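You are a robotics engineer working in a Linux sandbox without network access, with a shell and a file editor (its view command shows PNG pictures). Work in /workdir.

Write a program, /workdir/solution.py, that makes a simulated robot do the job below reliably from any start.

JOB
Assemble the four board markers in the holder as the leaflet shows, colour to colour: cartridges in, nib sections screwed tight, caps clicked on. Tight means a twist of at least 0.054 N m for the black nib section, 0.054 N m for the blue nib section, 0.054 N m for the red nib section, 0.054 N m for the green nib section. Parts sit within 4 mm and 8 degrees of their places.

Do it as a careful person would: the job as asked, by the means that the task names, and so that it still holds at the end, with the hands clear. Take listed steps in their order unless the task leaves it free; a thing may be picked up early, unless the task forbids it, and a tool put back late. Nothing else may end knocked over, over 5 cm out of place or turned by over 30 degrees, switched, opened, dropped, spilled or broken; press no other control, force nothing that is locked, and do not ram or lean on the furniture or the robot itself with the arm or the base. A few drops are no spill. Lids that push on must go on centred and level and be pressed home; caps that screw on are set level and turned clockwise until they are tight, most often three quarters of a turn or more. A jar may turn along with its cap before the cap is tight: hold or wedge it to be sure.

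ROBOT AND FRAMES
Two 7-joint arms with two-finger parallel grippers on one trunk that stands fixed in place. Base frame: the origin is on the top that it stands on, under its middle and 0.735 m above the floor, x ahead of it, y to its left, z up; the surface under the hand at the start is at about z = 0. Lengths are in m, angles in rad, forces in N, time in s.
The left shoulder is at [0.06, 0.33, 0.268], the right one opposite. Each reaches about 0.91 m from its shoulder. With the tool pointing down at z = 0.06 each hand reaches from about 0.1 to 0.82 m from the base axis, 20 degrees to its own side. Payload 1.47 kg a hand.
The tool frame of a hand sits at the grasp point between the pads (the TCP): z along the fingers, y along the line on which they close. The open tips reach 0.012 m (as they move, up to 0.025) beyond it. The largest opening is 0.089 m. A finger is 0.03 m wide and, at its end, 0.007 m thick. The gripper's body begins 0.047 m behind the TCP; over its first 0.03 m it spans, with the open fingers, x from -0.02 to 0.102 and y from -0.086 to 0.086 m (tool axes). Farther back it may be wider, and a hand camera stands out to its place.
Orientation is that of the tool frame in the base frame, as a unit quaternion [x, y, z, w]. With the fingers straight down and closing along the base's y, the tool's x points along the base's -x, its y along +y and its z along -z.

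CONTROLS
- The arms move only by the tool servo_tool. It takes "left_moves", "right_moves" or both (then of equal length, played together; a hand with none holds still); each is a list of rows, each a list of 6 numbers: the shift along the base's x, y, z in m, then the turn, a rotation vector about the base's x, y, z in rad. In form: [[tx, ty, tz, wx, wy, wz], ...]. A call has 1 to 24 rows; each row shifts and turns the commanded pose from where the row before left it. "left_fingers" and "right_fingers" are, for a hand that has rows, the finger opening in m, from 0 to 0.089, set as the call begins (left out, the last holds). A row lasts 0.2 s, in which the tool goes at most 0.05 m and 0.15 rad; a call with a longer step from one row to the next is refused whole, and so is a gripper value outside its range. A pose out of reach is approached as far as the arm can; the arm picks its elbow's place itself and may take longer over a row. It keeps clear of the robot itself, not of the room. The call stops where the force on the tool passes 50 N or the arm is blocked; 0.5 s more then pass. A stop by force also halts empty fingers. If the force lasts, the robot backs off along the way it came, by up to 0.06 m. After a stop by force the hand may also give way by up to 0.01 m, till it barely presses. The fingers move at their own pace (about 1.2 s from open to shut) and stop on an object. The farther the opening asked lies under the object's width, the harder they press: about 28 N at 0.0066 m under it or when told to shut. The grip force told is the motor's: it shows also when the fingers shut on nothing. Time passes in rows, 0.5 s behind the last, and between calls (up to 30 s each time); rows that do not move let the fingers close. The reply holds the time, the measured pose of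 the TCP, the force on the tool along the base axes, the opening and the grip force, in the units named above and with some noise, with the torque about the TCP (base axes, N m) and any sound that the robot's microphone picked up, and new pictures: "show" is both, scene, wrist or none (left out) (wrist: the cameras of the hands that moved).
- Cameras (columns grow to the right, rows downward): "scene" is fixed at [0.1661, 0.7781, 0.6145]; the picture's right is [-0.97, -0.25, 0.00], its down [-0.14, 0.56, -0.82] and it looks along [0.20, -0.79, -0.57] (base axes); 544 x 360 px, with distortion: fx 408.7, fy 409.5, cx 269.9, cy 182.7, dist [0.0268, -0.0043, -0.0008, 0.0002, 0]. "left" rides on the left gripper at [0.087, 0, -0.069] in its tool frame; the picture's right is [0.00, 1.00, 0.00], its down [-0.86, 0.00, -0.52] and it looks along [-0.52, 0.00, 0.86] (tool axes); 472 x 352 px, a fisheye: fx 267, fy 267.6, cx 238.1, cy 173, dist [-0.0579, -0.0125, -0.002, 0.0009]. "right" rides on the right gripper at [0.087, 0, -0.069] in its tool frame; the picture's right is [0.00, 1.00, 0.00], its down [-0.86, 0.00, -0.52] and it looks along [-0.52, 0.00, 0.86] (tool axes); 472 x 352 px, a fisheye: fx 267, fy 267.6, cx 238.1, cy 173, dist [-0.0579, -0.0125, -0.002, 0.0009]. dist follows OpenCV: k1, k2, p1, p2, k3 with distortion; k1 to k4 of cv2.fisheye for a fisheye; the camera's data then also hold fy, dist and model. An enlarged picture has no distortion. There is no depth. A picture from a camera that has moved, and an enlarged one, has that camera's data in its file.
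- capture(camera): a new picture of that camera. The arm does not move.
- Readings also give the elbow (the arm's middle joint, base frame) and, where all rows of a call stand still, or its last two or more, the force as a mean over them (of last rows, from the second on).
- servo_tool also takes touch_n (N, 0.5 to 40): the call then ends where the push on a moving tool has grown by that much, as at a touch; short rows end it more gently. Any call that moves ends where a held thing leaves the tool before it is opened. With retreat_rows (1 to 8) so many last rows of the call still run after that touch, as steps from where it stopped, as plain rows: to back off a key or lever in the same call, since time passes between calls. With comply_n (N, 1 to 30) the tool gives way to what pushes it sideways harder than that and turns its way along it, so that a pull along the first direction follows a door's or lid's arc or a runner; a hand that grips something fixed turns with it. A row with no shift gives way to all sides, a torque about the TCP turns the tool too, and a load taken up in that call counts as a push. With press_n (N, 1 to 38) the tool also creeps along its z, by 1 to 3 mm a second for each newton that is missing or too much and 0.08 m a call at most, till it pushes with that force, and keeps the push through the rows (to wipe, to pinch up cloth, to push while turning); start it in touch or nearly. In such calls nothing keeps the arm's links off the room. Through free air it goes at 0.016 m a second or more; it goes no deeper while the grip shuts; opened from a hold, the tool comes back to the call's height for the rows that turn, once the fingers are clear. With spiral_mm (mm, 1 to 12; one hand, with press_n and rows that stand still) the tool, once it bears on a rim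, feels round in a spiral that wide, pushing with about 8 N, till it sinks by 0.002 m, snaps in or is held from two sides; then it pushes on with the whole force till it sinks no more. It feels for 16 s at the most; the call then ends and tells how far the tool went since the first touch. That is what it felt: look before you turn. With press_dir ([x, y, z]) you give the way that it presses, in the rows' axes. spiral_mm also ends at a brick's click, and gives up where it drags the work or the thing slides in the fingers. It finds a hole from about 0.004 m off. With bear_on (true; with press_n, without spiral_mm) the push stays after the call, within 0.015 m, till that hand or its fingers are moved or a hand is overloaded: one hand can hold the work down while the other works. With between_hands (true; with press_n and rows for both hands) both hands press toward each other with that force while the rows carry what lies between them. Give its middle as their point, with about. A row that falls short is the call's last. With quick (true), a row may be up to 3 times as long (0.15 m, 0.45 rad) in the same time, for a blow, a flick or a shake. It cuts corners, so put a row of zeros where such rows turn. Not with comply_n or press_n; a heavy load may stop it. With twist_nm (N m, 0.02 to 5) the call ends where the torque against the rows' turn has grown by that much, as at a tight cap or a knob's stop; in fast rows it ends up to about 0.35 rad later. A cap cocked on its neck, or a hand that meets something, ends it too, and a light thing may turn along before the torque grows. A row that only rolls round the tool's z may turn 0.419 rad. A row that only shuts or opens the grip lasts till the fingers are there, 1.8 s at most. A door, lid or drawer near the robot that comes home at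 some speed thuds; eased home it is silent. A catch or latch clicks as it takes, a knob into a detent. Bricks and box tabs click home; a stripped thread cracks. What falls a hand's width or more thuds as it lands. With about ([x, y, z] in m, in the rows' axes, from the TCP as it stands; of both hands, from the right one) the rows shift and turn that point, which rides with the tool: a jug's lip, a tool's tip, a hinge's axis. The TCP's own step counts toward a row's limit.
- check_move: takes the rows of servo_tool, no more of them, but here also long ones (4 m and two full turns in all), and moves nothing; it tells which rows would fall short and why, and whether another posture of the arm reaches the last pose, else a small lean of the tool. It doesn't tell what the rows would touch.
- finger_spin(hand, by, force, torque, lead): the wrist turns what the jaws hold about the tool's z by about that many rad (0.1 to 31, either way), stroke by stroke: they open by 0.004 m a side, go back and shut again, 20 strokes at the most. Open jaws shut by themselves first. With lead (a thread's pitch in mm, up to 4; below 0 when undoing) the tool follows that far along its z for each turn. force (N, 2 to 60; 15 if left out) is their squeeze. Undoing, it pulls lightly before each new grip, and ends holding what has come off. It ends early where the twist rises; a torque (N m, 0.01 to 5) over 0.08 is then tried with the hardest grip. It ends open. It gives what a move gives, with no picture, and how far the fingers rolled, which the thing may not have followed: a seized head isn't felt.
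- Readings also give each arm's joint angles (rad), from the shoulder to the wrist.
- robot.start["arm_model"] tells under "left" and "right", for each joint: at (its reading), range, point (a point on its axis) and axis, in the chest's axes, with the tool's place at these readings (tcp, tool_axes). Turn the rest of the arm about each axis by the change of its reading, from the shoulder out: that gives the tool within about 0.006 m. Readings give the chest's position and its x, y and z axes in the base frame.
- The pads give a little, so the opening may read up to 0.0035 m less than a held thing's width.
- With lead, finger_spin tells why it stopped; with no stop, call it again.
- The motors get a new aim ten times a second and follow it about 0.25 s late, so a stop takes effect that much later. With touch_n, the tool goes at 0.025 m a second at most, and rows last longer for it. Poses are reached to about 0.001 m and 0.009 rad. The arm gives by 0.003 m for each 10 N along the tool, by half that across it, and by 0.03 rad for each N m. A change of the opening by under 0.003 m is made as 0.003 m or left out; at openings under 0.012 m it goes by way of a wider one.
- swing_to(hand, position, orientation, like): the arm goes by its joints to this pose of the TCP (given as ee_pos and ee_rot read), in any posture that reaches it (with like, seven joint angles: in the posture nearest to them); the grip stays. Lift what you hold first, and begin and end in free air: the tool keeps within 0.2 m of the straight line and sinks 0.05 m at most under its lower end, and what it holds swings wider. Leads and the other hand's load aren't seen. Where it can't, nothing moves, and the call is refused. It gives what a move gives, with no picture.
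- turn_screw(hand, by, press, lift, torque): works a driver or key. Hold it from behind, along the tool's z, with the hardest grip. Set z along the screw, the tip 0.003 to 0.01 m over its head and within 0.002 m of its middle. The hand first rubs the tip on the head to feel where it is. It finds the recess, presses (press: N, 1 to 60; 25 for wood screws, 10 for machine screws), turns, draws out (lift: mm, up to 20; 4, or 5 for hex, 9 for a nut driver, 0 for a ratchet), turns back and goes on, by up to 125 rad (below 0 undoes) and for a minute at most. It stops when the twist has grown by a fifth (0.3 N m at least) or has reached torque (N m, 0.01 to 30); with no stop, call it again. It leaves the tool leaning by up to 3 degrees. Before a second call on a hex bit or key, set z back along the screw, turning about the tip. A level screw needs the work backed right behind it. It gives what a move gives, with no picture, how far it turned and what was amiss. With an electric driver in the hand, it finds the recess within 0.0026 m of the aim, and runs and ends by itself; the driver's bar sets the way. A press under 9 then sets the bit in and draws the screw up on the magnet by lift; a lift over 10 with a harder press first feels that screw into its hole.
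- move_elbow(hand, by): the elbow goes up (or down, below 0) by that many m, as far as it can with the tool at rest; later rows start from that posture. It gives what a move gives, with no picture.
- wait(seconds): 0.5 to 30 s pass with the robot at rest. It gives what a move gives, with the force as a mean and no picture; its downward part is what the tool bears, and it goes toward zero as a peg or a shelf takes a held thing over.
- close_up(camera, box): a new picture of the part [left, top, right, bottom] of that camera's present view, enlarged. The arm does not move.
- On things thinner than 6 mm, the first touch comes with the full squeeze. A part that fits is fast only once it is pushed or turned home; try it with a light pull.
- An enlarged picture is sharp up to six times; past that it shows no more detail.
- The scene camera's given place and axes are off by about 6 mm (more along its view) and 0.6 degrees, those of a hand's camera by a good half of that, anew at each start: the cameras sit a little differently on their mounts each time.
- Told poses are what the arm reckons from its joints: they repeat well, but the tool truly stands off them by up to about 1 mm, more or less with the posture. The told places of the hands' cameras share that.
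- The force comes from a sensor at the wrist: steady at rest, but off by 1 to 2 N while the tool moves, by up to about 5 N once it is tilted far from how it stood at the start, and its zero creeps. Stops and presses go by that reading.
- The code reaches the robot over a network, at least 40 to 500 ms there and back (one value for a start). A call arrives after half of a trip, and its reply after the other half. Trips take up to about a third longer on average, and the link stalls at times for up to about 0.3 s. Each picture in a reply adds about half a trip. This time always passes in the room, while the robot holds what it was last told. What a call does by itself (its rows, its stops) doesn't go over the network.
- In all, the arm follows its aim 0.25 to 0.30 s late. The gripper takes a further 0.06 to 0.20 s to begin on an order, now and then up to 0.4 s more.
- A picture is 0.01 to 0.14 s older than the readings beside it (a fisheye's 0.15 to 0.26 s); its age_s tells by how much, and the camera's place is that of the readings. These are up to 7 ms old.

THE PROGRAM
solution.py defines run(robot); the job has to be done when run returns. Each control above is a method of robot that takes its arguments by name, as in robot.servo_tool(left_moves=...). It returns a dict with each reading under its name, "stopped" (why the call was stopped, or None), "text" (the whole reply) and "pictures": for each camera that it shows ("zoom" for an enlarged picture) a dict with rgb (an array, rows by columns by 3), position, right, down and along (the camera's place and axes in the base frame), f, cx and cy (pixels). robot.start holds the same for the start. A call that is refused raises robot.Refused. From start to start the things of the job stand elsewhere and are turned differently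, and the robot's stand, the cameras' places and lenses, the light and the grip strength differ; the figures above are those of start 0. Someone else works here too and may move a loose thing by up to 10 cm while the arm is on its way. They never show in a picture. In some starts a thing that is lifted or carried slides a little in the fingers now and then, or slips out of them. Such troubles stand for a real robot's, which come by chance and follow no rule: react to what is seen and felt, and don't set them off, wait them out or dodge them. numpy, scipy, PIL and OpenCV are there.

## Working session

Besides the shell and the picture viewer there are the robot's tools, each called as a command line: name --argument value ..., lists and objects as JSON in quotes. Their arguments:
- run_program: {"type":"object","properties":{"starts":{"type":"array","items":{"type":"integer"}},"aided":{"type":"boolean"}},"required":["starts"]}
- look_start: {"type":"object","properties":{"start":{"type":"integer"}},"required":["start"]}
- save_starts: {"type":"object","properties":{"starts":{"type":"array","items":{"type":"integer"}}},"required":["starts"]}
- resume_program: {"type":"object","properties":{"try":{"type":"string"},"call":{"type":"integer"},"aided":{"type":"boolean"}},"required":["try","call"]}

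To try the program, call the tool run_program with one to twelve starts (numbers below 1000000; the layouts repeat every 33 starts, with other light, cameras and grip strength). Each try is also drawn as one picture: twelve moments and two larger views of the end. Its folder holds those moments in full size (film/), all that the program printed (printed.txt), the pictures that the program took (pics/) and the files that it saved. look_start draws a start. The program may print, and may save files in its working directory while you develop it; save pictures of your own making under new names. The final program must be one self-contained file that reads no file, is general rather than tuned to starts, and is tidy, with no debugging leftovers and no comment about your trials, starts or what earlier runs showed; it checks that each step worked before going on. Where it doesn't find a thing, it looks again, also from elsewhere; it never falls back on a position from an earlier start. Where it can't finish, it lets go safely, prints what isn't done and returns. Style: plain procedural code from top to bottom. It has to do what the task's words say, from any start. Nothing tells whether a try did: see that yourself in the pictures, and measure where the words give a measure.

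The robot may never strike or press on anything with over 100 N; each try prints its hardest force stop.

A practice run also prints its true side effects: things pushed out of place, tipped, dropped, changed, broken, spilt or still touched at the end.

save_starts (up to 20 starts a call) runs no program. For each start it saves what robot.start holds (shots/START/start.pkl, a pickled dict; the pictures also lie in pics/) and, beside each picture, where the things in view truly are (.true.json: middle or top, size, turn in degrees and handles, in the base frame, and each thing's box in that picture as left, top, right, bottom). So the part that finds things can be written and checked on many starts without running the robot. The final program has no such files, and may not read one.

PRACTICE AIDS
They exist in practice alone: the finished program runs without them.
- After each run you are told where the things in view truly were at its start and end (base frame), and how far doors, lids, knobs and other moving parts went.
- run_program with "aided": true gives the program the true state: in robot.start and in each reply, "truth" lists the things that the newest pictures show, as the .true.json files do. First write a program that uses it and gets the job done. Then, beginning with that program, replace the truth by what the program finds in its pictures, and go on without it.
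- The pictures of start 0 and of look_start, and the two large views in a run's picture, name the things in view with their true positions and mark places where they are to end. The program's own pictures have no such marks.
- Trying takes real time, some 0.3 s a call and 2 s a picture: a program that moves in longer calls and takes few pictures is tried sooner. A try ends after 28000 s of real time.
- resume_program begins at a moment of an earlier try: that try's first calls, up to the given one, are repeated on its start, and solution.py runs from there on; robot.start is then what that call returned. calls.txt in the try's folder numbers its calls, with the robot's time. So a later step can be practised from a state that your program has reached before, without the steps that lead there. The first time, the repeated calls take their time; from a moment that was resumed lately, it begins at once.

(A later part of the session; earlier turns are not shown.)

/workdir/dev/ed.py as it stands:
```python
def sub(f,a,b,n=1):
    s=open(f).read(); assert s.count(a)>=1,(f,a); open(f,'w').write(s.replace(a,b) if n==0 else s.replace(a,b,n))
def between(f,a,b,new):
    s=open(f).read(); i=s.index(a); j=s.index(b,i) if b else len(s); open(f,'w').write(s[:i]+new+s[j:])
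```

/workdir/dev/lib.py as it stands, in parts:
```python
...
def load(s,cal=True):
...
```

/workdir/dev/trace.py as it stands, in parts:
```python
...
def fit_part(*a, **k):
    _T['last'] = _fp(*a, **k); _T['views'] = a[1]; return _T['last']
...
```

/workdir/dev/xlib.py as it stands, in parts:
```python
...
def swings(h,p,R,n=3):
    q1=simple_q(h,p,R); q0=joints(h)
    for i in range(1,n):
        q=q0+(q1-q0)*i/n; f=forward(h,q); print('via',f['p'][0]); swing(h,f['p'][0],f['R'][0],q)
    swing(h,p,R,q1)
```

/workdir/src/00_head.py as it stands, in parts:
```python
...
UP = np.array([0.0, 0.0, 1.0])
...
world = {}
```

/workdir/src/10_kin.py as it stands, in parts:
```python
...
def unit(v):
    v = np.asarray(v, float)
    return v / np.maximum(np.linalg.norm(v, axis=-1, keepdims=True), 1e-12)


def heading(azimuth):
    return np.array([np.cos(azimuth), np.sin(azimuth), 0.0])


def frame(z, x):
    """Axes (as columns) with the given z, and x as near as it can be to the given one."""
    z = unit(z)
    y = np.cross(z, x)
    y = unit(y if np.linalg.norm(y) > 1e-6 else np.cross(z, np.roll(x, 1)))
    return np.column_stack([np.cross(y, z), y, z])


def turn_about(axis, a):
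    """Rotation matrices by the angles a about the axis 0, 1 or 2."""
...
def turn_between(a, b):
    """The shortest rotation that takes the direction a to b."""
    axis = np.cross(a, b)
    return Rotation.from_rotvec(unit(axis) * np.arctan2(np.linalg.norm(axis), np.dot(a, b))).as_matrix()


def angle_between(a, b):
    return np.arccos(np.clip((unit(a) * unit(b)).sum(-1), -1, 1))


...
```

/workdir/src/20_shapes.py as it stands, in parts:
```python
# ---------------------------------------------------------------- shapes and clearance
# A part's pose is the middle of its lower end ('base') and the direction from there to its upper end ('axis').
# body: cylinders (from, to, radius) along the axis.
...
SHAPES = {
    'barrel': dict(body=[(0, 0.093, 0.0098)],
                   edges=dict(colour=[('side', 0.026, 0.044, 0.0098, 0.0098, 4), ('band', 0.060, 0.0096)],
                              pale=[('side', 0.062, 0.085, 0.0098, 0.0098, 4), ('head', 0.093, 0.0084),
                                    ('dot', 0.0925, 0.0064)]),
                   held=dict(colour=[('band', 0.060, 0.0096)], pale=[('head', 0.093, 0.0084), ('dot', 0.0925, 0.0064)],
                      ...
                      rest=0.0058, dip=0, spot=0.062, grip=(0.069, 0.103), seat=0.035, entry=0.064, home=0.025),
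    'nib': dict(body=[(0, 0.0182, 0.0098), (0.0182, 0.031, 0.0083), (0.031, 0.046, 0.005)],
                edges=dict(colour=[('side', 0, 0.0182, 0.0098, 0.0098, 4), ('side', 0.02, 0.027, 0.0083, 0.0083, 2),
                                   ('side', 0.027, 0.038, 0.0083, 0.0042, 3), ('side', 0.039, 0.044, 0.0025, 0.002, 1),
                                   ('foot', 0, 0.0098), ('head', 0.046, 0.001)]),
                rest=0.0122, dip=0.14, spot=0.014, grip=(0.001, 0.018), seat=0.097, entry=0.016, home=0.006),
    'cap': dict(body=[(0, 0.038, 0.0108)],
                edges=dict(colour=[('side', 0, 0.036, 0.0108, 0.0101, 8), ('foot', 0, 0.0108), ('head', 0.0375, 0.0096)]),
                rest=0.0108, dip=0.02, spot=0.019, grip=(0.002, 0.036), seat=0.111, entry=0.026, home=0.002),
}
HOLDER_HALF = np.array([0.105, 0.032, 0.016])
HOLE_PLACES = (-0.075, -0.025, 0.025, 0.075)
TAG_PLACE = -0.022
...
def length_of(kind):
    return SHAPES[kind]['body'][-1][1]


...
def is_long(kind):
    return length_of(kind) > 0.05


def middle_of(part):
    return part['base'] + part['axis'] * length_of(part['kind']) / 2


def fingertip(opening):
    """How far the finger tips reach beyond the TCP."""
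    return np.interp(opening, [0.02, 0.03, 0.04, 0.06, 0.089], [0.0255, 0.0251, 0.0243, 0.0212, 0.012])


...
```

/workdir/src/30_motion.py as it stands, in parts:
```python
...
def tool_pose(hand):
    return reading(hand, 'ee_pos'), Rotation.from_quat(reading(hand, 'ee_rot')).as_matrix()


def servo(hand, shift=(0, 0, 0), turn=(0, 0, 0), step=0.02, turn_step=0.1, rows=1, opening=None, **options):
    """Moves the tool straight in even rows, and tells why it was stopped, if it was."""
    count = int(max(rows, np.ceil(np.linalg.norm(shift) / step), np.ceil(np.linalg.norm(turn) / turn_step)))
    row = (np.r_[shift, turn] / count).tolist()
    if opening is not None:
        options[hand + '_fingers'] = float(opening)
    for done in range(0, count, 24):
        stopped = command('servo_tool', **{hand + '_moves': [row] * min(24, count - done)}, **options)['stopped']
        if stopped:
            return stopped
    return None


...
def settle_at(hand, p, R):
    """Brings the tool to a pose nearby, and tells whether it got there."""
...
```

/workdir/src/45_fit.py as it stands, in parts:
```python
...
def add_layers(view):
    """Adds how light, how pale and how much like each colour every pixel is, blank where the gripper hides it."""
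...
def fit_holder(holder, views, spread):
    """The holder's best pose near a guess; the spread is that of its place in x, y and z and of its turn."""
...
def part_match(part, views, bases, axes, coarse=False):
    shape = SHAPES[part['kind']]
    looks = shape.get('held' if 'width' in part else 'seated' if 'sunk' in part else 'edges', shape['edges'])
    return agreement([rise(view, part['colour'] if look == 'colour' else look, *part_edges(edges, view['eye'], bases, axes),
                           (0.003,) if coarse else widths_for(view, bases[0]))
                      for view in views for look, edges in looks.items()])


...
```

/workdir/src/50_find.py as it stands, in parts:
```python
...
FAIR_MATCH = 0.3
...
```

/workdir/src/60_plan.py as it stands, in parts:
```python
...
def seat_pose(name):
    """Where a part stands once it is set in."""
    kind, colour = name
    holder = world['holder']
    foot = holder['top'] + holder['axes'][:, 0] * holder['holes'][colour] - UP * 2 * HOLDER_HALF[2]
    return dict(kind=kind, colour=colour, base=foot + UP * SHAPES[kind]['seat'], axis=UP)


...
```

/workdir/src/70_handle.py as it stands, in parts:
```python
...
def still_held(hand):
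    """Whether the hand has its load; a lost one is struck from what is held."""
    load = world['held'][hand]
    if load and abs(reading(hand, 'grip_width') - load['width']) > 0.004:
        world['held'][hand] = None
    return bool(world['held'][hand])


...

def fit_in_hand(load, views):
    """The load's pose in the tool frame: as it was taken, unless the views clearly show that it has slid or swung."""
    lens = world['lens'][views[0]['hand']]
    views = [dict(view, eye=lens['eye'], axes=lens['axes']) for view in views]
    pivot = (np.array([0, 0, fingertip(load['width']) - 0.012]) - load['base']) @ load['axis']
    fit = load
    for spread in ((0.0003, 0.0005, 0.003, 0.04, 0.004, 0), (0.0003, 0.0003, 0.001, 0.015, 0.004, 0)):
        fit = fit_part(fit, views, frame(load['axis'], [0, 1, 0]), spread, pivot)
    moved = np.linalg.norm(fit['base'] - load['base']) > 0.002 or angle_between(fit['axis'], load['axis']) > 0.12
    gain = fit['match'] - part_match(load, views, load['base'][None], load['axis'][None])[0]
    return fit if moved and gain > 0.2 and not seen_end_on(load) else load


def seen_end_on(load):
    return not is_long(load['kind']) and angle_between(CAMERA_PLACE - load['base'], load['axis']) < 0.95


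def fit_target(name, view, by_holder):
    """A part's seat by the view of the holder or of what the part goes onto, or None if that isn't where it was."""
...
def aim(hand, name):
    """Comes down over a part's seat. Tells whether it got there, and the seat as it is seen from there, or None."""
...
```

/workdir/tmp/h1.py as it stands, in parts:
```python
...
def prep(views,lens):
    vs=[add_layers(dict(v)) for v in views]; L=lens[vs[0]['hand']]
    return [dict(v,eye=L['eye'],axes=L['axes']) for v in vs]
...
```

View /workdir/tmp/m.png

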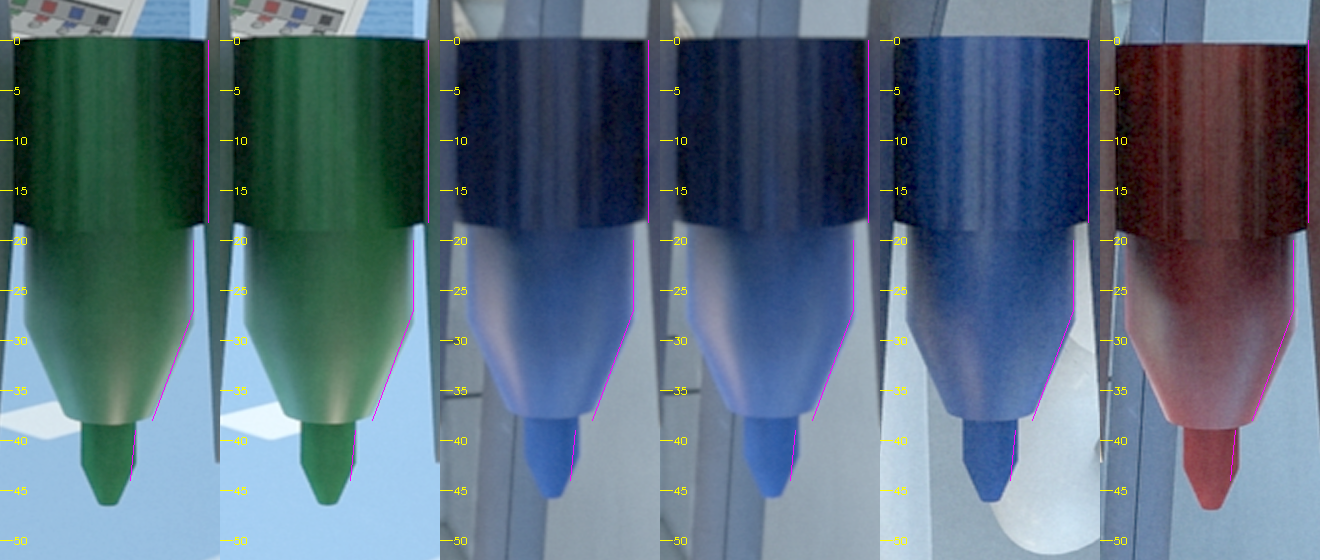

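```bash
cd /workdir && export OMP_NUM_THREADS=1 OPENBLAS_NUM_THREADS=1 && cat > tmp/h4.py <<'E'
__name__='x'
exec(open('/workdir/tmp/h1.py').read())
C=pickle.load(open('/tmp/hand.pkl','rb'))
kind=sys.argv[1]; var=sys.argv[2]
cone=[('side', 0.019, 0.028, 0.0084, 0.0084, 2), ('side', 0.028, 0.037, 0.0084, 0.0044, 3),('side', 0.038, 0.042, 0.0027, 0.0027, 1),('side', 0.042, 0.046, 0.0027, 0.001, 1)]
V={'nibA':dict(contrast=cone+[('foot',0,.0097),('head',.046,.001),('head',.046,.001)]),
   'nibB':dict(contrast=cone+[('foot',0,.0097),('foot',0,.0097),('head',.046,.001),('head',.046,.001),('head',.0182,.0097),('dot',0,.0084)]),
   'capA':dict(contrast=[('side',0,.036,.0108,.0101,3),('foot',0,.0108),('head',.0375,.0096)]),
   'capB':dict(contrast=[('side',0,.036,.0108,.0101,3),('foot',0,.0108),('foot',0,.0108),('head',.0375,.0096),('head',.0375,.0096),('dot',0,.0088)])}
SHAPES[kind]['held']=V[kind+var]
def fit(load,views):
    pivot = (np.array([0, 0, fingertip(load['width']) - 0.012]) - load['base']) @ load['axis']
    axes=frame(load['axis'], [0, 1, 0])
    fits=[fit_part(load,views,axes,(0.0003,0.001,0.003,sw,0.004,0),pivot) for sw in (0.05,0.2)]
    f=max(fits,key=lambda f:f['match'])
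    return fit_part(f,views,axes,(0.0003,0.0003,0.001,0.02,0.004,0),pivot)
rng=np.random.default_rng(1); out=[]
for c in C:
    l=c['load']
    if l['kind']!=kind or c['b']>0: continue
    vs=prep(c['views'],c['lens']); m0=part_match(l,vs,l['base'][None],l['axis'][None])[0]
    f=fit(l,vs); e=(middle_of(f)-middle_of(l))*1e3; t=np.cross(l['axis'],f['axis'])[1]
    slid=np.hypot(c['d'][0],c['d'][2])>2.2 or c['tilt']>4
    if slid or f['match']-m0>.2: print(c['run'],c['n'],round(c['b']),'true',c['d'].round(1),c['tilt'],'fit',e.round(1),round(np.degrees(t)),f"{m0:.2f}->{f['match']:.2f}")
    if slid: continue
    # synthetic: believed pose is off
    sw=rng.choice([-.3,-.15,.15,.3]); sh=rng.choice([-.004,0,.004]); piv=np.array([0,0,fingertip(l['width'])-.012]); T=turn_about(1,sw)
    g=dict(l,base=piv+T@(l['base']-piv)+T@l['axis']*sh,axis=T@l['axis']); g0=part_match(g,vs,g['base'][None],g['axis'][None])[0]; h=fit(g,vs)
    out.append((c['b'],m0,f['match'],*(f['base']-l['base'])[[0,2]]*1e3,t,g0,h['match'],np.linalg.norm(h['base']-l['base'])*1e3,abs(np.cross(l['axis'],h['axis'])[1]),np.linalg.norm(g['base']-l['base'])*1e3))
A=np.array(out); P=lambda x:np.percentile(x,[2,10,50,90,98]).round(2)
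print(kind,var,len(A),'nominal',P(A[:,1]),'fit',P(A[:,2]),'gain',P(A[:,2]-A[:,1]))
print(' base x',P(A[:,3]),'z',P(A[:,4]),'turn',P(A[:,5]))
print(' synthetic: believed',P(A[:,6]),'gain',P(A[:,7]-A[:,6]),'base err',P(A[:,8]),'was',P(A[:,10]),'turn err',P(A[:,9]))
E
(python3 tmp/h4.py nib A; python3 tmp/h4.py cap A) > tmp/o1.txt & (python3 tmp/h4.py nib B; python3 tmp/h4.py cap B) > tmp/o2.txt; wait; cat tmp/o1.txt tmp/o2.txt
```

```text
035_start16 471 -75 true [-0.1 -0.4 -0.1] 1 fit [-0.3 -0.1  0.7] 3 0.74->0.95
035_start19 909 -75 true [ 0.3 -0.3 -0.3] 1 fit [0.1 0.1 1.1] 1 0.51->0.90
035_start19 936 -75 true [ 0.9 -0.1  0.6] 1 fit [0.1 0.1 1.2] 1 0.50->0.91
035_start3 597 -75 true [0.5 0.  0. ] 1 fit [-0.3  0.2  1.2] 0 0.60->0.89
035_start5 443 -75 true [-0.4  0.5  0.1] 1 fit [-0.1 -0.2  0.8] 1 0.73->0.94
035_start7 620 -75 true [-0.4  0.6  1.4] 2 fit [-0.5  0.1  1. ] 2 0.62->0.90
035_start7 943 -45 true [ 0.2 -0.3  0.8] 1 fit [ 1.4 -0.  -0.2] 0 0.73->0.95
038_start10 719 -60 true [-0.3 -0.  -1.3] 3 fit [-0.7 -0.1 -0. ] -2 0.69->0.90
038_start12 852 -45 true [-0.2 -0.2  0.2] 0 fit [-0.3 -0.2  0.3] 6 0.69->0.92
038_start2 1013 -60 true [-0.6  0.1  0.9] 4 fit [-1.1 -0.2  1.1] 4 0.64->0.85
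038_start20 865 -75 true [ 0.4 -0.3 -0.1] 3 fit [-0.8  0.2  0.9] 6 0.55->0.80
038_start21 913 -75 true [ 1.  -0.8  0.7] 3 fit [-0.3 -0.   1.5] 2 0.48->0.90
038_start26 644 -60 true [ 0.1 -0.1  0.5] 2 fit [-1.1 -0.1  1.7] 3 0.57->0.89
038_start6 629 -60 true [-6.9  0.6  6.9] 20 fit [-5.3  0.1  5.7] 22 0.11->0.86
038_start6 765 -75 true [ 0.3 -0.   0.3] 7 fit [-0.1  0.   1.3] 5 0.47->0.83
nib A 81 nominal [0.51 0.64 0.78 0.88 0.94] fit [0.79 0.81 0.89 0.95 0.98] gain [0.02 0.03 0.1  0.22 0.4 ]
 base x [-1.29 -0.98 -0.43  0.53  1.17] z [-1.32 -0.82  0.14  0.83  1.65] turn [-0.02 -0.01  0.02  0.05  0.08]
 synthetic: believed [0.08 0.12 0.31 0.53 0.62] gain [0.2  0.35 0.57 0.8  0.83] base err [0.21 0.42 1.18 2.32 3.35] was [1.71 1.94 4.87 7.5  8.85] turn err [0.   0.01 0.02 0.06 0.11]
035_start0 1321 -90 true [ 1.3  0.2 -2.2] 1 fit [-1.1 -0.4  0.2] -5 0.36->0.67
035_start19 1260 -45 true [ 0.2  0.3 -0.8] 1 fit [-0.1 -0.1  0. ] 6 0.46->0.90
035_start4 1335 -45 true [ 0.3 -0.  -0.4] 1 fit [ 0.6  0.2 -0.8] 3 0.41->0.82
035_start9 1215 -45 true [ 0.3 -0.1 -0.3] 1 fit [ 1.3  0.1 -0.6] -1 0.50->0.78
038_start10 1737 -90 true [-0.8 -0.4 -2.1] 2 fit [-3.4  0.   2.1] -8 0.14->0.78
038_start10 1943 -75 true [ 0.8  0.2 -1. ] 1 fit [0.3 0.1 0.6] 0 0.52->0.81
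038_start10 2011 -45 true [-0.7 -0.2 -1.5] 0 fit [-1.8  0.1 -0.4] 9 0.26->0.87
038_start12 1182 -45 true [ 0.9 -0.2 -0.3] 1 fit [ 0.4 -0.1  0.4] 7 0.48->0.78
038_start12 1252 -30 true [-0.5 -0.1 -0.4] 1 fit [-0.5  0.   0.9] 2 0.58->0.87
038_start22 1249 -60 true [ 0.6 -0.2 -1.7] 0 fit [-0.1 -0.1 -1. ] 2 0.40->0.76
038_start22 1318 -90 true [ 0.1  0.5 -0.4] 2 fit [-2.   0.   1.8] -7 0.46->0.80
038_start26 1199 -45 true [-0.5 -0.6 -3.2] 1 fit [-1.9 -0.2 -1.1] 4 0.09->0.92
038_start26 1276 -75 true [-0.8  0.3 -1.9] 2 fit [-1.5 -0.1 -1.1] 0 0.17->0.77
038_start6 1642 -60 true [ 1.1  0.5 -0.4] 1 fit [0.9 0.2 0.4] 1 0.46->0.89
038_start6 1948 -60 true [-0.8 -0.  -1.8] 0 fit [-1.2  0.1 -0.6] 3 0.18->0.85
cap A 46 nominal [0.18 0.43 0.68 0.81 0.83] fit [0.71 0.73 0.8  0.88 0.89] gain [0.02 0.03 0.11 0.42 0.62]
 base x [-2.17 -1.35 -0.44  0.81  1.44] z [-1.75 -1.36  0.33  2.06  4.18] turn [-0.11 -0.05  0.    0.04  0.13]
 synthetic: believed [0.08 0.11 0.23 0.44 0.51] gain [0.3  0.34 0.51 0.73 0.75] base err [0.24 0.46 1.36 4.38 6.02] was [2.08 2.57 5.38 7.57 8.98] turn err [0.   0.   0.04 0.16 0.27]
035_start16 635 -75 true [ 0.   0.6 -0.5] 0 fit [-0.9 -0.1  0.3] 0 0.54->0.74
035_start19 909 -75 true [ 0.3 -0.3 -0.3] 1 fit [-0.3  0.1  1.5] 0 0.50->0.80
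035_start19 936 -75 true [ 0.9 -0.1  0.6] 1 fit [-0.3  0.1  1.6] 0 0.49->0.80
035_start3 597 -75 true [0.5 0.  0. ] 1 fit [-0.4  0.2  1.3] 0 0.57->0.80
035_start7 943 -45 true [ 0.2 -0.3  0.8] 1 fit [ 1.1 -0.  -0.1] 0 0.56->0.77
038_start10 719 -60 true [-0.3 -0.  -1.3] 3 fit [-0.7 -0.   0.1] -3 0.55->0.80
038_start12 509 -60 true [-0.4  0.1 -1.1] 1 fit [-1.5 -0.   0.8] -1 0.56->0.78
038_start21 913 -75 true [ 1.  -0.8  0.7] 3 fit [-0.6 -0.   1.7] 2 0.55->0.82
038_start26 644 -60 true [ 0.1 -0.1  0.5] 2 fit [-1.2 -0.   2. ] 1 0.60->0.81
038_start6 629 -60 true [-6.9  0.6  6.9] 20 fit [-5.7  0.3  6.1] 22 0.15->0.78
038_start6 765 -75 true [ 0.3 -0.   0.3] 7 fit [-0.4  0.   1.5] 7 0.54->0.77
nib B 81 nominal [0.52 0.57 0.69 0.78 0.82] fit [0.69 0.73 0.79 0.85 0.88] gain [0.02 0.03 0.09 0.2  0.28]
 base x [-1.68 -1.43 -0.7   0.4   1.  ] z [-0.42 -0.07  0.76  1.49  1.79] turn [-0.04 -0.02  0.    0.03  0.06]
 synthetic: believed [0.11 0.16 0.27 0.43 0.55] gain [0.22 0.31 0.5  0.66 0.71] base err [0.29 0.48 1.24 2.44 4.85] was [1.71 1.94 4.87 7.5  8.85] turn err [0.   0.   0.01 0.05 0.21]
035_start0 1321 -90 true [ 1.3  0.2 -2.2] 1 fit [ 0.7 -0.3 -1.9] 0 0.35->0.62
035_start19 1260 -45 true [ 0.2  0.3 -0.8] 1 fit [-0.  -0.1  0. ] 7 0.41->0.77
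035_start4 1335 -45 true [ 0.3 -0.  -0.4] 1 fit [ 0.8  0.  -1. ] 3 0.39->0.71
035_start9 1215 -45 true [ 0.3 -0.1 -0.3] 1 fit [ 1.   0.2 -0.2] -2 0.41->0.63
038_start10 1737 -90 true [-0.8 -0.4 -2.1] 2 fit [-1.3 -0.1 -0.6] -1 0.21->0.71
038_start10 1943 -75 true [ 0.8  0.2 -1. ] 1 fit [0.7 0.  0.2] 0 0.48->0.75
038_start10 2011 -45 true [-0.7 -0.2 -1.5] 0 fit [-1.9  0.1 -0.4] 9 0.19->0.74
038_start12 1182 -45 true [ 0.9 -0.2 -0.3] 1 fit [ 0.3 -0.4  0.6] 8 0.43->0.70
038_start12 1252 -30 true [-0.5 -0.1 -0.4] 1 fit [-0.5  0.1  1. ] 1 0.48->0.73
038_start22 1249 -60 true [ 0.6 -0.2 -1.7] 0 fit [ 0.1 -0.  -1.1] 1 0.38->0.71
038_start22 1318 -90 true [ 0.1  0.5 -0.4] 2 fit [ 0.5  0.1 -1.2] -1 0.50->0.72
038_start26 1199 -45 true [-0.5 -0.6 -3.2] 1 fit [-2.  -0.2 -1.1] 5 0.06->0.76
038_start26 1276 -75 true [-0.8  0.3 -1.9] 2 fit [-1.4 -0.1 -0.9] -1 0.16->0.74
038_start6 1642 -60 true [ 1.1  0.5 -0.4] 1 fit [0.7 0.2 0.4] 2 0.40->0.84
038_start6 1948 -60 true [-0.8 -0.  -1.8] 0 fit [-1.2  0.1 -0.7] 3 0.18->0.80
cap B 46 nominal [0.18 0.39 0.63 0.76 0.81] fit [0.65 0.68 0.74 0.82 0.85] gain [0.02 0.03 0.1  0.35 0.58]
 base x [-1.81 -0.87 -0.11  0.87  1.56] z [-1.81 -1.33  0.07  0.83  1.49] turn [-0.05 -0.02  0.    0.04  0.14]
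 synthetic: believed [0.09 0.12 0.22 0.42 0.47] gain [0.21 0.31 0.45 0.63 0.7 ] base err [0.28 0.41 0.78 4.74 7.43] was [2.08 2.57 5.38 7.57 8.98] turn err [0.   0.   0.01 0.23 0.35]
```

```bash
cd /workdir && export OMP_NUM_THREADS=1 OPENBLAS_NUM_THREADS=1 && python3 - <<'E'
exec(open('dev/ed.py').read())
between('src/20_shapes.py',"    'nib': dict(body","HOLDER_HALF =",'''    'nib': dict(body=[(0, 0.0182, 0.0098), (0.0182, 0.031, 0.0083), (0.031, 0.046, 0.005)],
                edges=dict(colour=[('side', 0, 0.0182, 0.0098, 0.0098, 4), ('foot', 0, 0.0098)] + NIB_POINT),
                held=dict(contrast=[('foot', 0, 0.0097), ('head', 0.046, 0.001)] + NIB_POINT),
                rest=0.0122, dip=0.14, spot=0.014, grip=(0.001, 0.018), seat=0.097, entry=0.016, home=0.006),
    'cap': dict(body=[(0, 0.038, 0.0108)],
                edges=dict(colour=[('side', 0, 0.036, 0.0108, 0.0101, 8), ('foot', 0, 0.0108), ('head', 0.0375, 0.0096)]),
                held=dict(contrast=[('side', 0, 0.036, 0.0108, 0.0101, 3), ('dot', 0, 0.0088)]
                          + [('foot', 0, 0.0108), ('head', 0.0375, 0.0096)] * 2),
                rest=0.0108, dip=0.02, spot=0.019, grip=(0.002, 0.036), seat=0.111, entry=0.026, home=0.002),
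}
''')
sub('src/20_shapes.py',"# A part's pose is","""NIB_POINT = [('side', 0.019, 0.028, 0.0084, 0.0084, 2), ('side', 0.028, 0.037, 0.0084, 0.0044, 3),
             ('side', 0.038, 0.042, 0.0027, 0.0027, 1), ('side', 0.042, 0.046, 0.0027, 0.001, 1), ('head', 0.046, 0.001)]

# A part's pose is""")
between('src/70_handle.py',"def fit_in_hand","def seen_end_on",'''def fit_in_hand(load, views):
    """The load's pose in the tool frame: as it was taken, unless the views clearly show that it has slid or swung."""
    lens = world['lens'][views[0]['hand']]
    views = [dict(view, eye=lens['eye'], axes=lens['axes']) for view in views]
    axes = frame(load['axis'], [0, 1, 0])
    pivot = (np.array([0, 0, fingertip(load['width']) - 0.012]) - load['base']) @ load['axis']
    best, match = load, part_match(load, views, load['base'][None], load['axis'][None])[0] + 0.1
    for swing in (0.005, 0.06, 0.2):
        fit = fit_part(load, views, axes, (0.0003, 0.001, 0.003, swing, 0.004, 0), pivot)
        fit = fit_part(fit, views, axes, (0.0003, 0.0003, 0.001, min(swing, 0.02), 0.004, 0), pivot)
        if fit['match'] > match + 0.15:
            best, match = fit, fit['match']
    moved = np.linalg.norm(best['base'] - load['base']) > 0.002 or angle_between(best['axis'], load['axis']) > 0.1
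    return best if moved and not seen_end_on(load) else load


''')
E
cat > tmp/h5.py <<'E'
__name__='x'
exec(open('/workdir/tmp/h1.py').read())
C=pickle.load(open('/tmp/hand.pkl','rb'))
rng=np.random.default_rng(1)
if 'E' in sys.argv: seen_end_on=lambda l:False
for kind in sys.argv[1:3]:
  out=[]
  for c in C:
    l=c['load']
    if l['kind']!=kind or (c['b']>0)!=('E' in sys.argv) or 'match' in l: continue
    world['lens']=c['lens']; vs=[add_layers(dict(v)) for v in c['views']]
    f=fit_in_hand(l,vs); e=(middle_of(f)-middle_of(l))*1e3; t=np.cross(l['axis'],f['axis'])[1]
    slid=np.hypot(c['d'][0],c['d'][2])>2.2 or c['tilt']>4
    if slid or f is not l: print(c['run'],c['n'],round(c['b']),'true',c['d'].round(1),c['tilt'],'fit',e.round(1),round(np.degrees(t)),f"{f.get('match',0):.2f}")
    if slid or rng.random()<.5: continue
    sw=rng.choice([-.3,-.15,0,.15,.3]); sh=rng.choice([-.004,0,.004]); piv=np.array([0,0,fingertip(l['width'])-.012]); T=turn_about(1,sw)
    g=dict(l,base=piv+T@(l['base']-piv)+T@l['axis']*sh,axis=T@l['axis']); h=fit_in_hand(g,vs)
    out.append((np.linalg.norm(h['base']-l['base'])*1e3,abs(np.cross(l['axis'],h['axis'])[1]),np.linalg.norm(g['base']-l['base'])*1e3))
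  A=np.array(out); P=lambda x:np.percentile(x,[10,50,75,90,98]).round(2)
  print(kind,len(A),' synthetic: base err',P(A[:,0]),'was',P(A[:,2]),'turn err',P(A[:,1]))
E
python3 tmp/h5.py nib barrel > tmp/o1.txt & (python3 tmp/h5.py cap cartridge; python3 tmp/h5.py nib cap E) > tmp/o2.txt; wait; cat tmp/o1.txt tmp/o2.txt
```

```text
038_start20 865 -75 true [ 0.4 -0.3 -0.1] 3 fit [-2.   0.2  3.7] 0 0.82
038_start21 913 -75 true [ 1.  -0.8  0.7] 3 fit [-0.9  0.   2.1] 0 0.89
038_start26 644 -60 true [ 0.1 -0.1  0.5] 2 fit [-1.7 -0.   2.5] 0 0.89
038_start6 629 -60 true [-6.9  0.6  6.9] 20 fit [-4.4  0.1  4.9] 23 0.85
038_start6 765 -75 true [ 0.3 -0.   0.3] 7 fit [-0.9  0.   2.2] 0 0.80
nib 45  synthetic: base err [0.09 1.53 3.02 6.35 8.22] was [0.7  3.04 5.85 8.44 8.95] turn err [0.   0.05 0.14 0.23 0.3 ]
035_start0 266 0 true [ 0.8  0.  -1.4] 0 fit [ 0.1  0.1 -2.2] 0 0.71
035_start4 219 0 true [-0.8  0.2 -0.1] 0 fit [-2.1 -0.1  0.7] 0 0.73
035_start9 323 0 true [-0.5 -0.4  0. ] 1 fit [-2.   0.1  0.9] 0 0.70
038_start26 274 0 true [-0.5 -0.  -5.1] 0 fit [-1.9 -0.  -4.6] 0 0.68
038_start6 326 0 true [ 0.7  0.6 -2.6] 0 fit [-0.2 -0.  -2.2] 0 0.76
barrel 44  synthetic: base err [0.18 1.13 1.47 2.04 8.12] was [ 1.2  10.58 18.91 19.93 20.03] turn err [0.   0.   0.01 0.01 0.13]
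035_start0 1321 -90 true [ 1.3  0.2 -2.2] 1 fit [ 0.8 -0.2 -2. ] 0 0.62
035_start19 1260 -45 true [ 0.2  0.3 -0.8] 1 fit [-0.  -0.1  0. ] 7 0.77
035_start4 1335 -45 true [ 0.3 -0.  -0.4] 1 fit [ 0.6  0.4 -0.7] 4 0.70
038_start10 1737 -90 true [-0.8 -0.4 -2.1] 2 fit [0. 0. 0.] 0 0.00
038_start10 2011 -45 true [-0.7 -0.2 -1.5] 0 fit [-1.9  0.1 -0.4] 8 0.74
038_start12 1182 -45 true [ 0.9 -0.2 -0.3] 1 fit [ 0.3 -0.1  0.6] 7 0.69
038_start26 1199 -45 true [-0.5 -0.6 -3.2] 1 fit [-1.7 -0.1 -1.3] 4 0.76
cap 26  synthetic: base err [0.34 2.69 4.52 5.7  6.77] was [2.63 4.05 6.16 7.68 8.44] turn err [0.   0.07 0.15 0.17 0.29]
035_start19 413 0 true [-0.1  0.1  0.1] 0 fit [13.8 -0.4 -0.8] 26 0.56
038_start14 515 -75 true [21.2 -0.1  6.3] 180 fit [ 1.8 -0.   2. ] 0 0.72
038_start2 538 -75 true [ 0.1 -0.4  1.5] 1 fit [-0.3 -0.3  0.9] -7 0.64
038_start26 405 0 true [-0.7  0.1  0.4] 1 fit [13.4 -0.2 -0.3] 27 0.58
cartridge 49  synthetic: base err [ 0.   12.94 24.15 25.11 28.2 ] was [ 0.   12.94 23.82 24.97 25.1 ] turn err [0.   0.15 0.3  0.3  0.33]
035_start0 439 75 true [-0.4 -0.2  1. ] 3 fit [ 2.6 -0.  -2.2] -1 0.94
035_start9 697 75 true [-2.2  0.4  1.1] 3 fit [0. 0. 0.] 0 0.00
035_start9 721 75 true [-2.5  0.4  1. ] 3 fit [0. 0. 0.] 0 0.00
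nib 6  synthetic: base err [ 1.    2.85  6.66 10.51 12.6 ] was [3.79 5.78 7.14 8.13 8.58] turn err [0.02 0.03 0.12 0.22 0.29]
cap 1  synthetic: base err [3.95 3.95 3.95 3.95 3.95] was [8.92 8.92 8.92 8.92 8.92] turn err [0.08 0.08 0.08 0.08 0.08]
```

```bash
cd /workdir && export OMP_NUM_THREADS=1 OPENBLAS_NUM_THREADS=1 && python3 - <<'E'
exec(open('dev/ed.py').read())
between('src/70_handle.py',"    best, match = load, part_match","def seen_end_on",'''    fits = [fit_part(load, views, axes, (0.0003, 0.0008, 0.003, swing, 0.004, 0), pivot)
            for swing in ([0.04] if is_long(load['kind']) else [0.05, 0.2, 0.2])]
    fit = fit_part(max(fits, key=lambda fit: fit['match']), views, axes, (0.0003, 0.0003, 0.001, 0.015, 0.004, 0), pivot)
    moved = np.linalg.norm(fit['base'] - load['base']) > 0.0025 or angle_between(fit['axis'], load['axis']) > 0.17
    gain = fit['match'] - part_match(load, views, load['base'][None], load['axis'][None])[0]
    return fit if moved and gain > 0.2 and not seen_end_on(load) else load


''')
E
python3 tmp/h5.py nib barrel > tmp/o1.txt & (python3 tmp/h5.py cap cartridge) > tmp/o2.txt; wait; cat tmp/o1.txt tmp/o2.txt
```

```text
038_start6 629 -60 true [-6.9  0.6  6.9] 20 fit [-4.8  0.1  5.3] 23 0.86
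038_start6 765 -75 true [ 0.3 -0.   0.3] 7 fit [0. 0. 0.] 0 0.00
nib 45  synthetic: base err [0.06 1.   1.84 2.54 2.85] was [0.7  3.04 5.85 8.44 8.95] turn err [0.   0.02 0.06 0.15 0.15]
038_start26 274 0 true [-0.5 -0.  -5.1] 0 fit [-1.3  0.   3.6] -7 0.70
038_start6 326 0 true [ 0.7  0.6 -2.6] 0 fit [0. 0. 0.] 0 0.00
barrel 44  synthetic: base err [ 0.19  5.09 11.5  13.27 18.83] was [ 1.2  10.58 18.91 19.93 20.03] turn err [0.   0.08 0.15 0.23 0.3 ]
035_start0 1321 -90 true [ 1.3  0.2 -2.2] 1 fit [0. 0. 0.] 0 0.00
038_start10 1737 -90 true [-0.8 -0.4 -2.1] 2 fit [0. 0. 0.] 0 0.00
038_start10 2011 -45 true [-0.7 -0.2 -1.5] 0 fit [-1.9  0.1 -0.4] 9 0.74
038_start26 1199 -45 true [-0.5 -0.6 -3.2] 1 fit [0. 0. 0.] 0 0.00
cap 26  synthetic: base err [0.26 0.71 1.59 2.69 6.89] was [2.63 4.05 6.16 7.68 8.44] turn err [0.   0.01 0.03 0.15 0.46]
038_start14 515 -75 true [21.2 -0.1  6.3] 180 fit [ 1.8 -0.   2.2] -1 0.72
038_start2 538 -75 true [ 0.1 -0.4  1.5] 1 fit [-0.6 -0.2  0.8] -5 0.63
cartridge 49  synthetic: base err [ 0.   12.94 23.82 25.03 28.38] was [ 0.   12.94 23.82 24.97 25.1 ] turn err [0.   0.15 0.3  0.3  0.34]
```

```bash
cd /workdir && export OMP_NUM_THREADS=1 OPENBLAS_NUM_THREADS=1 && python3 - <<'E'
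exec(open('dev/ed.py').read())
between('src/70_handle.py',"    fits = [fit_part(load, views, axes, (0.0003, 0.0008","    moved = np",'''    swings = [0.005] if is_long(load['kind']) else [0.05, 0.2, 0.2]
    fits = [fit_part(load, views, axes, (0.0003, 0.0008, 0.003, swing, 0.004, 0), pivot) for swing in swings]
    fit = fit_part(max(fits, key=lambda fit: fit['match']), views, axes, (0.0003, 0.0003, 0.001, swings[0] / 3, 0.004, 0), pivot)
''')
between('src/70_handle.py',"def fit_target","def aim(",'''def fit_target(name, view, by_holder):
    """A part's seat by the view of the holder or of what the part goes onto, or None if that isn't where it was."""
    kind, colour = name
    seat = seat_pose(name)['base']
    if by_holder:
        holder = fit_holder(world['holder'], [view], (0.002, 0.002, 1e-6, 0.01))
        shift, seen = holder['top'] + holder['axes'][:, 0] * holder['holes'][colour] - seat, holder['match'] > 0.4
    else:
        below = world['parts']['nib' if kind == 'cap' else 'barrel', colour]
        sight = frame(middle_of(below) - view['eye'], view['R'][:, 1])
        below = fit_part(below, [view], sight, (0.002, 0.002, 0, 0, 0, 0.01))
        shift, seen = below['base'] + below['axis'] * length_of(below['kind']) - seat, below['match'] > FAIR_MATCH
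    if not seen or np.linalg.norm(shift[:2]) > 0.003:
        return None
    across = unit(np.cross(UP, seat - view['eye']))
    return seat + (shift * [1, 1, 0] if is_long(kind) else 0.75 * (shift @ across) * across)


''')
between('src/70_handle.py',"def lower_in","def set_in",'''def touch_down(hand, p, R, entry):
    """Lowers the tool from above the entry toward a pose; tells how far above that it touched, or None if it didn't."""
    servo(hand, UP * max(0, p[2] + entry + 0.005 - tool_pose(hand)[0][2]), step=0.005)
    if not settle_at(hand, p + UP * (entry + 0.007), R):
        return None
    world['heard'] = ''
    touched = servo(hand, -UP * (entry + 0.016), step=0.002, touch_n=2)
    height = tool_pose(hand)[0][2] - p[2]
    return height if touched and still_held(hand) and height < entry + 0.006 else None


def hop_on(hand, p, R):
    """Sets a nib section down at one place after another round a pose until it sinks onto the neck.

    One that ends at the same height everywhere is on the neck too, and has only slid in the fingers.
    """
    heights = []
    for radius, count in ((0, 1), (0.0017, 6), (0.0036, 9)):
        for azimuth in np.arange(count) * 2 * np.pi * 4 / (2 * count + 1):
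            heights.append(touch_down(hand, p + radius * heading(azimuth), R, SHAPES['nib']['entry']))
            if heights[-1] is None or heights[-1] < 0.004:
                return heights[-1] is not None
        if count > 1 and np.ptp(heights) < 0.003 and max(heights) < 0.012:
            return True
    return False


def lower_in(hand, seat):
    """Lowers the load upright to its seat, feeling for the opening if it meets a rim; tells whether it is caught there."""
    load, R = world['held'][hand], tool_pose(hand)[1]
    R = turn_between(R @ load['axis'], UP) @ R
    entry, p = SHAPES[load['kind']]['entry'], seat - R @ load['base']
    if angle_between(R[:, 2], tool_pose(hand)[1][:, 2]) > 0.15:
        return False
    if load['kind'] == 'nib':
        return hop_on(hand, p, R)
    height = touch_down(hand, p, R, entry)
    if height is None:
        return False
    for _ in range(3):
        if height < 0.004 or 'snap' in world['heard']:
            return True
        servo(hand, rows=4, press_n=4, spiral_mm=4, press_dir=[0, 0, -1])
        sunk, height = height - (tool_pose(hand)[0][2] - p[2]), tool_pose(hand)[0][2] - p[2]
        if sunk < 0.002:
            break
    return height < entry / 2 + 0.002 and np.linalg.norm((tool_pose(hand)[0] - p)[:2]) < 0.007 and still_held(hand)


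''')
E
grep -h -B2 -A3 "spiral_mm" runs/038_start{12,20,21,22}/log.txt | sed -e 's/ q\[[^]]*\]//' -e 's/servo_tool//' -e "s/'press_dir': \[0, 0, -1\]//" | grep -E "spiral|touch_n': 2" | cut -c1-250 | head -40
```

```text
288 425.0  left 22x(0.0 0.0 -42.7)[0. 0. 0.] {'touch_n': 2} -> (389.6 96.5 115.6) F[-0.4, -0.6, -0.4] T0.01 w0.0188 stopped in row 6 (left hand): the force on the tool changed by as much as was asked; the commanded pose now lies on the row's line, as
289 445.2  left 4x(0.0 0.0 0.0)[0. 0. 0.] {'press_n': 4, 'spiral_mm': 4, } -> (390.8 95.8 91.0) F[-1.6, 1.8, 4.8] T0.0 w0.0188  ['the left tool went since the first touch: [0.0008, -0.0008, 0.0]']
257 430.8  left 22x(0.0 0.0 -42.9)[0. 0. 0.] {'touch_n': 2} -> (367.4 100.3 115.2) F[-0.5, 0.4, 0.0] T0.0 w0.0192 stopped in row 7 (left hand): the force on the tool changed by as much as was asked; the commanded pose now lies on the row's line, as f
258 436.3  left 4x(0.0 0.0 0.0)[0. 0. 0.] {'press_n': 4, 'spiral_mm': 4, } -> (367.6 100.9 90.0) F[0.0, -0.1, 0.4] T0.0 w0.0192 stopped in row 4 (left hand): it sank and bears again, or is held from two sides; the commanded pose is now the measured o
285 484.5  left 22x(0.0 0.0 -42.5)[0. 0. 0.] {'touch_n': 2} -> (366.3 50.3 113.7) F[-0.2, 0.2, 0.1] T0.0 w0.0189 stopped in row 8 (left hand): the force on the tool changed by as much as was asked; the commanded pose now lies on the row's line, as fa
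286 490.9  left 4x(0.0 0.0 0.0)[0. 0. 0.] {'press_n': 4, 'spiral_mm': 4, } -> (367.8 51.7 91.5) F[0.4, 0.2, 0.6] T0.0 w0.0189 stopped in row 4 (left hand): it sank and bears again, or is held from two sides; the commanded pose is now the measured one
267 404.6  left 22x(0.0 0.0 -42.6)[0. 0. 0.] {'touch_n': 2} -> (342.6 53.0 113.2) F[-0.3, 0.3, 0.0] T0.0 w0.0196 stopped in row 9 (left hand): the force on the tool changed by as much as was asked; the commanded pose now lies on the row's line, as fa
268 424.4  left 4x(0.0 0.0 0.0)[0. 0. 0.] {'press_n': 4, 'spiral_mm': 4, } -> (341.6 55.2 91.5) F[-0.8, -1.0, 4.0] T-0.01 w0.0196  ['the left tool went since the first touch: [-0.001, 0.0025, 0.0001]']
437 713.2  left 17x(0.0 0.0 -32.5)[0. 0. 0.] {'touch_n': 2} -> (352.7 162.6 127.9) F[-0.9, -0.4, 0.3] T0.02 w0.0192 stopped in row 11 (left hand): the force on the tool changed by as much as was asked; the commanded pose now lies on the row's line, a
438 730.4  left 4x(0.0 0.0 0.0)[0. 0. 0.] {'press_n': 4, 'spiral_mm': 4, } -> (354.3 161.7 127.5) F[-0.9, -0.3, 3.3] T0.04 w0.0192  ['the left tool went since the first touch: [0.0012, -0.0006, -0.0002]']
244 396.0  left 22x(0.0 0.0 -42.7)[0. 0. 0.] {'touch_n': 2} -> (366.7 100.0 115.9) F[-0.1, 0.8, 0.4] T0.01 w0.0195 stopped in row 7 (left hand): the force on the tool changed by as much as was asked; the commanded pose now lies on the row's line, as 
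245 401.4  left 4x(0.0 0.0 0.0)[0. 0. 0.] {'press_n': 4, 'spiral_mm': 4, } -> (365.7 100.0 91.3) F[0.1, 0.6, 1.0] T0.01 w0.0195 stopped in row 4 (left hand): it sank and bears again, or is held from two sides; the commanded pose is now the measured o
```

```bash
cd /workdir && python3 - <<'E'
exec(open('dev/ed.py').read())
between('src/70_handle.py',"def touch_down","def set_in",'''def touch_down(hand, p):
    """Lowers the load till it touches; tells how far the tool then is above a place, or None if it touched nothing."""
    touched = servo(hand, -UP * (tool_pose(hand)[0][2] - p[2] + 0.009), step=0.002, touch_n=2)
    return tool_pose(hand)[0][2] - p[2] if touched and still_held(hand) else None


def hop_on(hand, p, R):
    """Sets a nib section down at one place after another until it sinks onto the neck; tells whether it did.

    One that ends at the same height everywhere is on the neck too, and has only slid in the fingers.
    """
    over, heights = UP * (SHAPES['nib']['entry'] + 0.006), []
    hops = [radius * heading(np.pi * i * (count - 1) / count)
            for radius, count in ((0.0017, 7), (0.0036, 9), (0, 1)) for i in range(count)]
    for hop in hops:
        heights.append(touch_down(hand, p))
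        if heights[-1] is None or heights[-1] > over[2]:
            return False
        if heights[-1] < 0.004 or (len(heights) > 6 and np.ptp(heights[-7:]) < 0.003 and heights[-1] < 0.012):
            return True
        servo(hand, over - UP * heights[-1], step=0.005)
        settle_at(hand, p + hop + over, R)
    return False


def feel_in(hand, p, entry):
    """Lowers the load, feeling round for the opening if it meets a rim; tells whether it is caught there."""
    world['heard'] = ''
    for _ in range(3):
        height = touch_down(hand, p)
        if height is None or height > entry + 0.006:
            return False
        if height < 0.004 or 'snap' in world['heard']:
            return True
        servo(hand, rows=4, press_n=4, spiral_mm=4, press_dir=[0, 0, -1])
        off = tool_pose(hand)[0] - p
        if off[2] < 0.004 or off[2] > height - 0.002:
            break
    return off[2] < entry / 2 + 0.002 and np.linalg.norm(off[:2]) < 0.007 and still_held(hand)


def lower_in(hand, seat):
    """Lowers the load upright to its seat, and tells whether it is caught there."""
    load, R = world['held'][hand], tool_pose(hand)[1]
    R = turn_between(R @ load['axis'], UP) @ R
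    entry, p = SHAPES[load['kind']]['entry'], seat - R @ load['base']
    if angle_between(R[:, 2], tool_pose(hand)[1][:, 2]) > 0.15 or not settle_at(hand, p + UP * (entry + 0.008), R):
        return False
    return hop_on(hand, p, R) if load['kind'] == 'nib' else feel_in(hand, p, entry)


''')
E
grep -n -E "confirm|stock|==|LOOK" runs/038_start13/trace.txt | head -40; tail -22 runs/038_start13/trace.txt | cut -c1-200
```

```text
3:118  confirm red nib True 0.93->0.96 (339.4 13.2 17.1) err(0.4 0.2 0.1) tilt98
4:130  confirm blue nib True 0.92->0.95 (160.8 57.6 10.0) err(-0.2 0.6 1.0) tilt99
5:144  confirm red cap True 0.90->0.92 (190.2 270.6 16.2) err(0.2 0.6 0.2) tilt116
6:155  confirm green cap True 0.83->0.85 (164.0 -48.3 11.2) 
7:166  confirm blue cap True 0.80->0.96 (303.6 367.7 19.9) err(-0.4 -0.3 0.9) tilt90
8:177  confirm green nib True 0.72->0.91 (370.2 353.7 17.0) err(0.2 -0.3 0.0) tilt98
9:188  confirm black cap True 0.64->0.64 (455.2 146.5 17.4) err(5.2 302.5 6.4) tilt90
10:200  confirm black nib False 0.44->0.40 (447.0 -152.6 9.0) err(-9.0 -303.6 -8.0) tilt98
11:200  confirm black nib False 0.40->0.37 (194.0 235.4 11.4) err(-262.0 84.4 -5.6) tilt98
12:214  confirm black nib False 0.37->0.31 (196.7 236.4 12.0) err(-259.3 85.4 -5.0) tilt98
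13:314  confirm black nib False 0.41->0.44 (450.6 -151.7 10.2) err(-5.4 -302.7 -6.8) tilt98
14:327  confirm black nib False 0.31->0.27 (374.0 342.2 10.5) err(-82.0 191.2 -6.5) tilt98
15:327 stock False holder 0.9138484187312312 missing [('nib', 'black')] [0.69, 0.63, 0.59, 0.54, 0.54, 0.54, 0.53, 0.52, 0.96, 0.95, 0.92, 0.85, 0.96, 0.91, 0.64]
13 calibrate right True (0.8 2.0 2.3)
24 calibrate left True (1.3 -3.0 -3.8)
118  confirm red nib True 0.93->0.96 (339.4 13.2 17.1) err(0.4 0.2 0.1) tilt98
130  confirm blue nib True 0.92->0.95 (160.8 57.6 10.0) err(-0.2 0.6 1.0) tilt99
144  confirm red cap True 0.90->0.92 (190.2 270.6 16.2) err(0.2 0.6 0.2) tilt116
155  confirm green cap True 0.83->0.85 (164.0 -48.3 11.2) 
166  confirm blue cap True 0.80->0.96 (303.6 367.7 19.9) err(-0.4 -0.3 0.9) tilt90
177  confirm green nib True 0.72->0.91 (370.2 353.7 17.0) err(0.2 -0.3 0.0) tilt98
188  confirm black cap True 0.64->0.64 (455.2 146.5 17.4) err(5.2 302.5 6.4) tilt90
200  confirm black nib False 0.44->0.40 (447.0 -152.6 9.0) err(-9.0 -303.6 -8.0) tilt98
200  confirm black nib False 0.40->0.37 (194.0 235.4 11.4) err(-262.0 84.4 -5.6) tilt98
214  confirm black nib False 0.37->0.31 (196.7 236.4 12.0) err(-259.3 85.4 -5.0) tilt98
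314  confirm black nib False 0.41->0.44 (450.6 -151.7 10.2) err(-5.4 -302.7 -6.8) tilt98
327  confirm black nib False 0.31->0.27 (374.0 342.2 10.5) err(-82.0 191.2 -6.5) tilt98
327 stock False holder 0.9138484187312312 missing [('nib', 'black')] [0.69, 0.63, 0.59, 0.54, 0.54, 0.54, 0.53, 0.52, 0.96, 0.95, 0.92, 0.85, 0.96, 0.91, 0.64]
327 LAY_DOWN
330 LAY_DOWN
331 real 435 sim 455.4
```

```bash
cd /workdir && sed -n '/== cartridge green/,$p' runs/038_start14/trace.txt | cut -c1-220; ls runs/038_start14 runs/038_start14/pics | head -30; ls runs/038_start14/pics | wc -l
```

```text
405 == cartridge green
405  take left b-0 open+16 roll0.0 grip2.5 cost8.2
411   see 0.53 moved (0.3 -0.2 -0.0) err(-0.1 -0.2 -0.5) tilt0
421     ! swing stopped (left hand): the held thing left the tool; the commanded pose is now the measured one heard: thud | stopped (left hand): the held thing left the tool; the commanded pose is now the measured one
421  TRAVEL FAILED
421  LAY_DOWN
422  LOOK_FOR cartridge green
443   confirm green cartridge True 0.52->0.59 (347.6 -11.9 14.0) err(0.6 0.1 0.0) tilt90
443  take left b-90 open+10 roll0.0 grip5.8 cost7.4
448   see 0.49 moved (-1.7 -0.1 0.0) err(-1.0 -0.1 -0.2) tilt90
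457  LAY_DOWN
466  LOOK_FOR cartridge green
487   confirm green cartridge True 0.43->0.44 (349.2 39.7 13.3) err(-15.8 -15.3 -0.7) tilt90
487  take left b-75 open+16 roll0.0 grip4.4 cost13.1
495   see 0.33 moved (0.3 0.3 -0.0) err(-15.5 -15.0 -0.2) tilt90
515  in hand 0.71/0.33 FIT (1.4 0.2 4.0) turn -0.035 true-nom(tool)(21.2 -0.1 6.3) tilt180
515  target 0.41 err(-0.1 0.1 -0.7) tilt0 (0.4 -0.2 0.0)
520     ! servo it sank and be went [0.0021, 0.0023, -0.0204]
520  lower_in (2.6 2.3 -0.2)
522    ! servo  heard: thud
524   LOOK_FOR_HOLDER (215.9 -84.6 39.9)
536   find_holder None
602   find_holder 0.61
602   holder True (215.5 -84.8 39.9)
614  STANDS NOT 0.25 err(-58.8 -42.4 38.4) tilt69
614  LOOK_FOR cartridge green
702   confirm green cartridge False 0.31->0.32 (363.4 -14.7 18.5) err(16.4 9.3 -12.5) tilt69
807   confirm green cartridge False 0.32->0.29 (363.8 -15.0 17.7) err(16.8 9.0 -13.3) tilt69
807  NOT FOUND
807 FAILED cartridge green
807 LAY_DOWN
810 LAY_DOWN
811 real 902 sim 1157.5
runs/038_start14:
calls.txt
film
film.png
kept.pkl
log.txt
pics
printed.txt
sheet0.jpg
solution.py
states.pkl
trace.txt

runs/038_start14/pics:
000_left.json
000_left.png
000_right.json
000_right.png
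000_scene.json
000_scene.png
011_zoom.json
011_zoom.png
016_zoom.json
016_zoom.png
023_zoom.json
023_zoom.png
029_zoom.json
029_zoom.png
033_zoom.json
033_zoom.png
346
```

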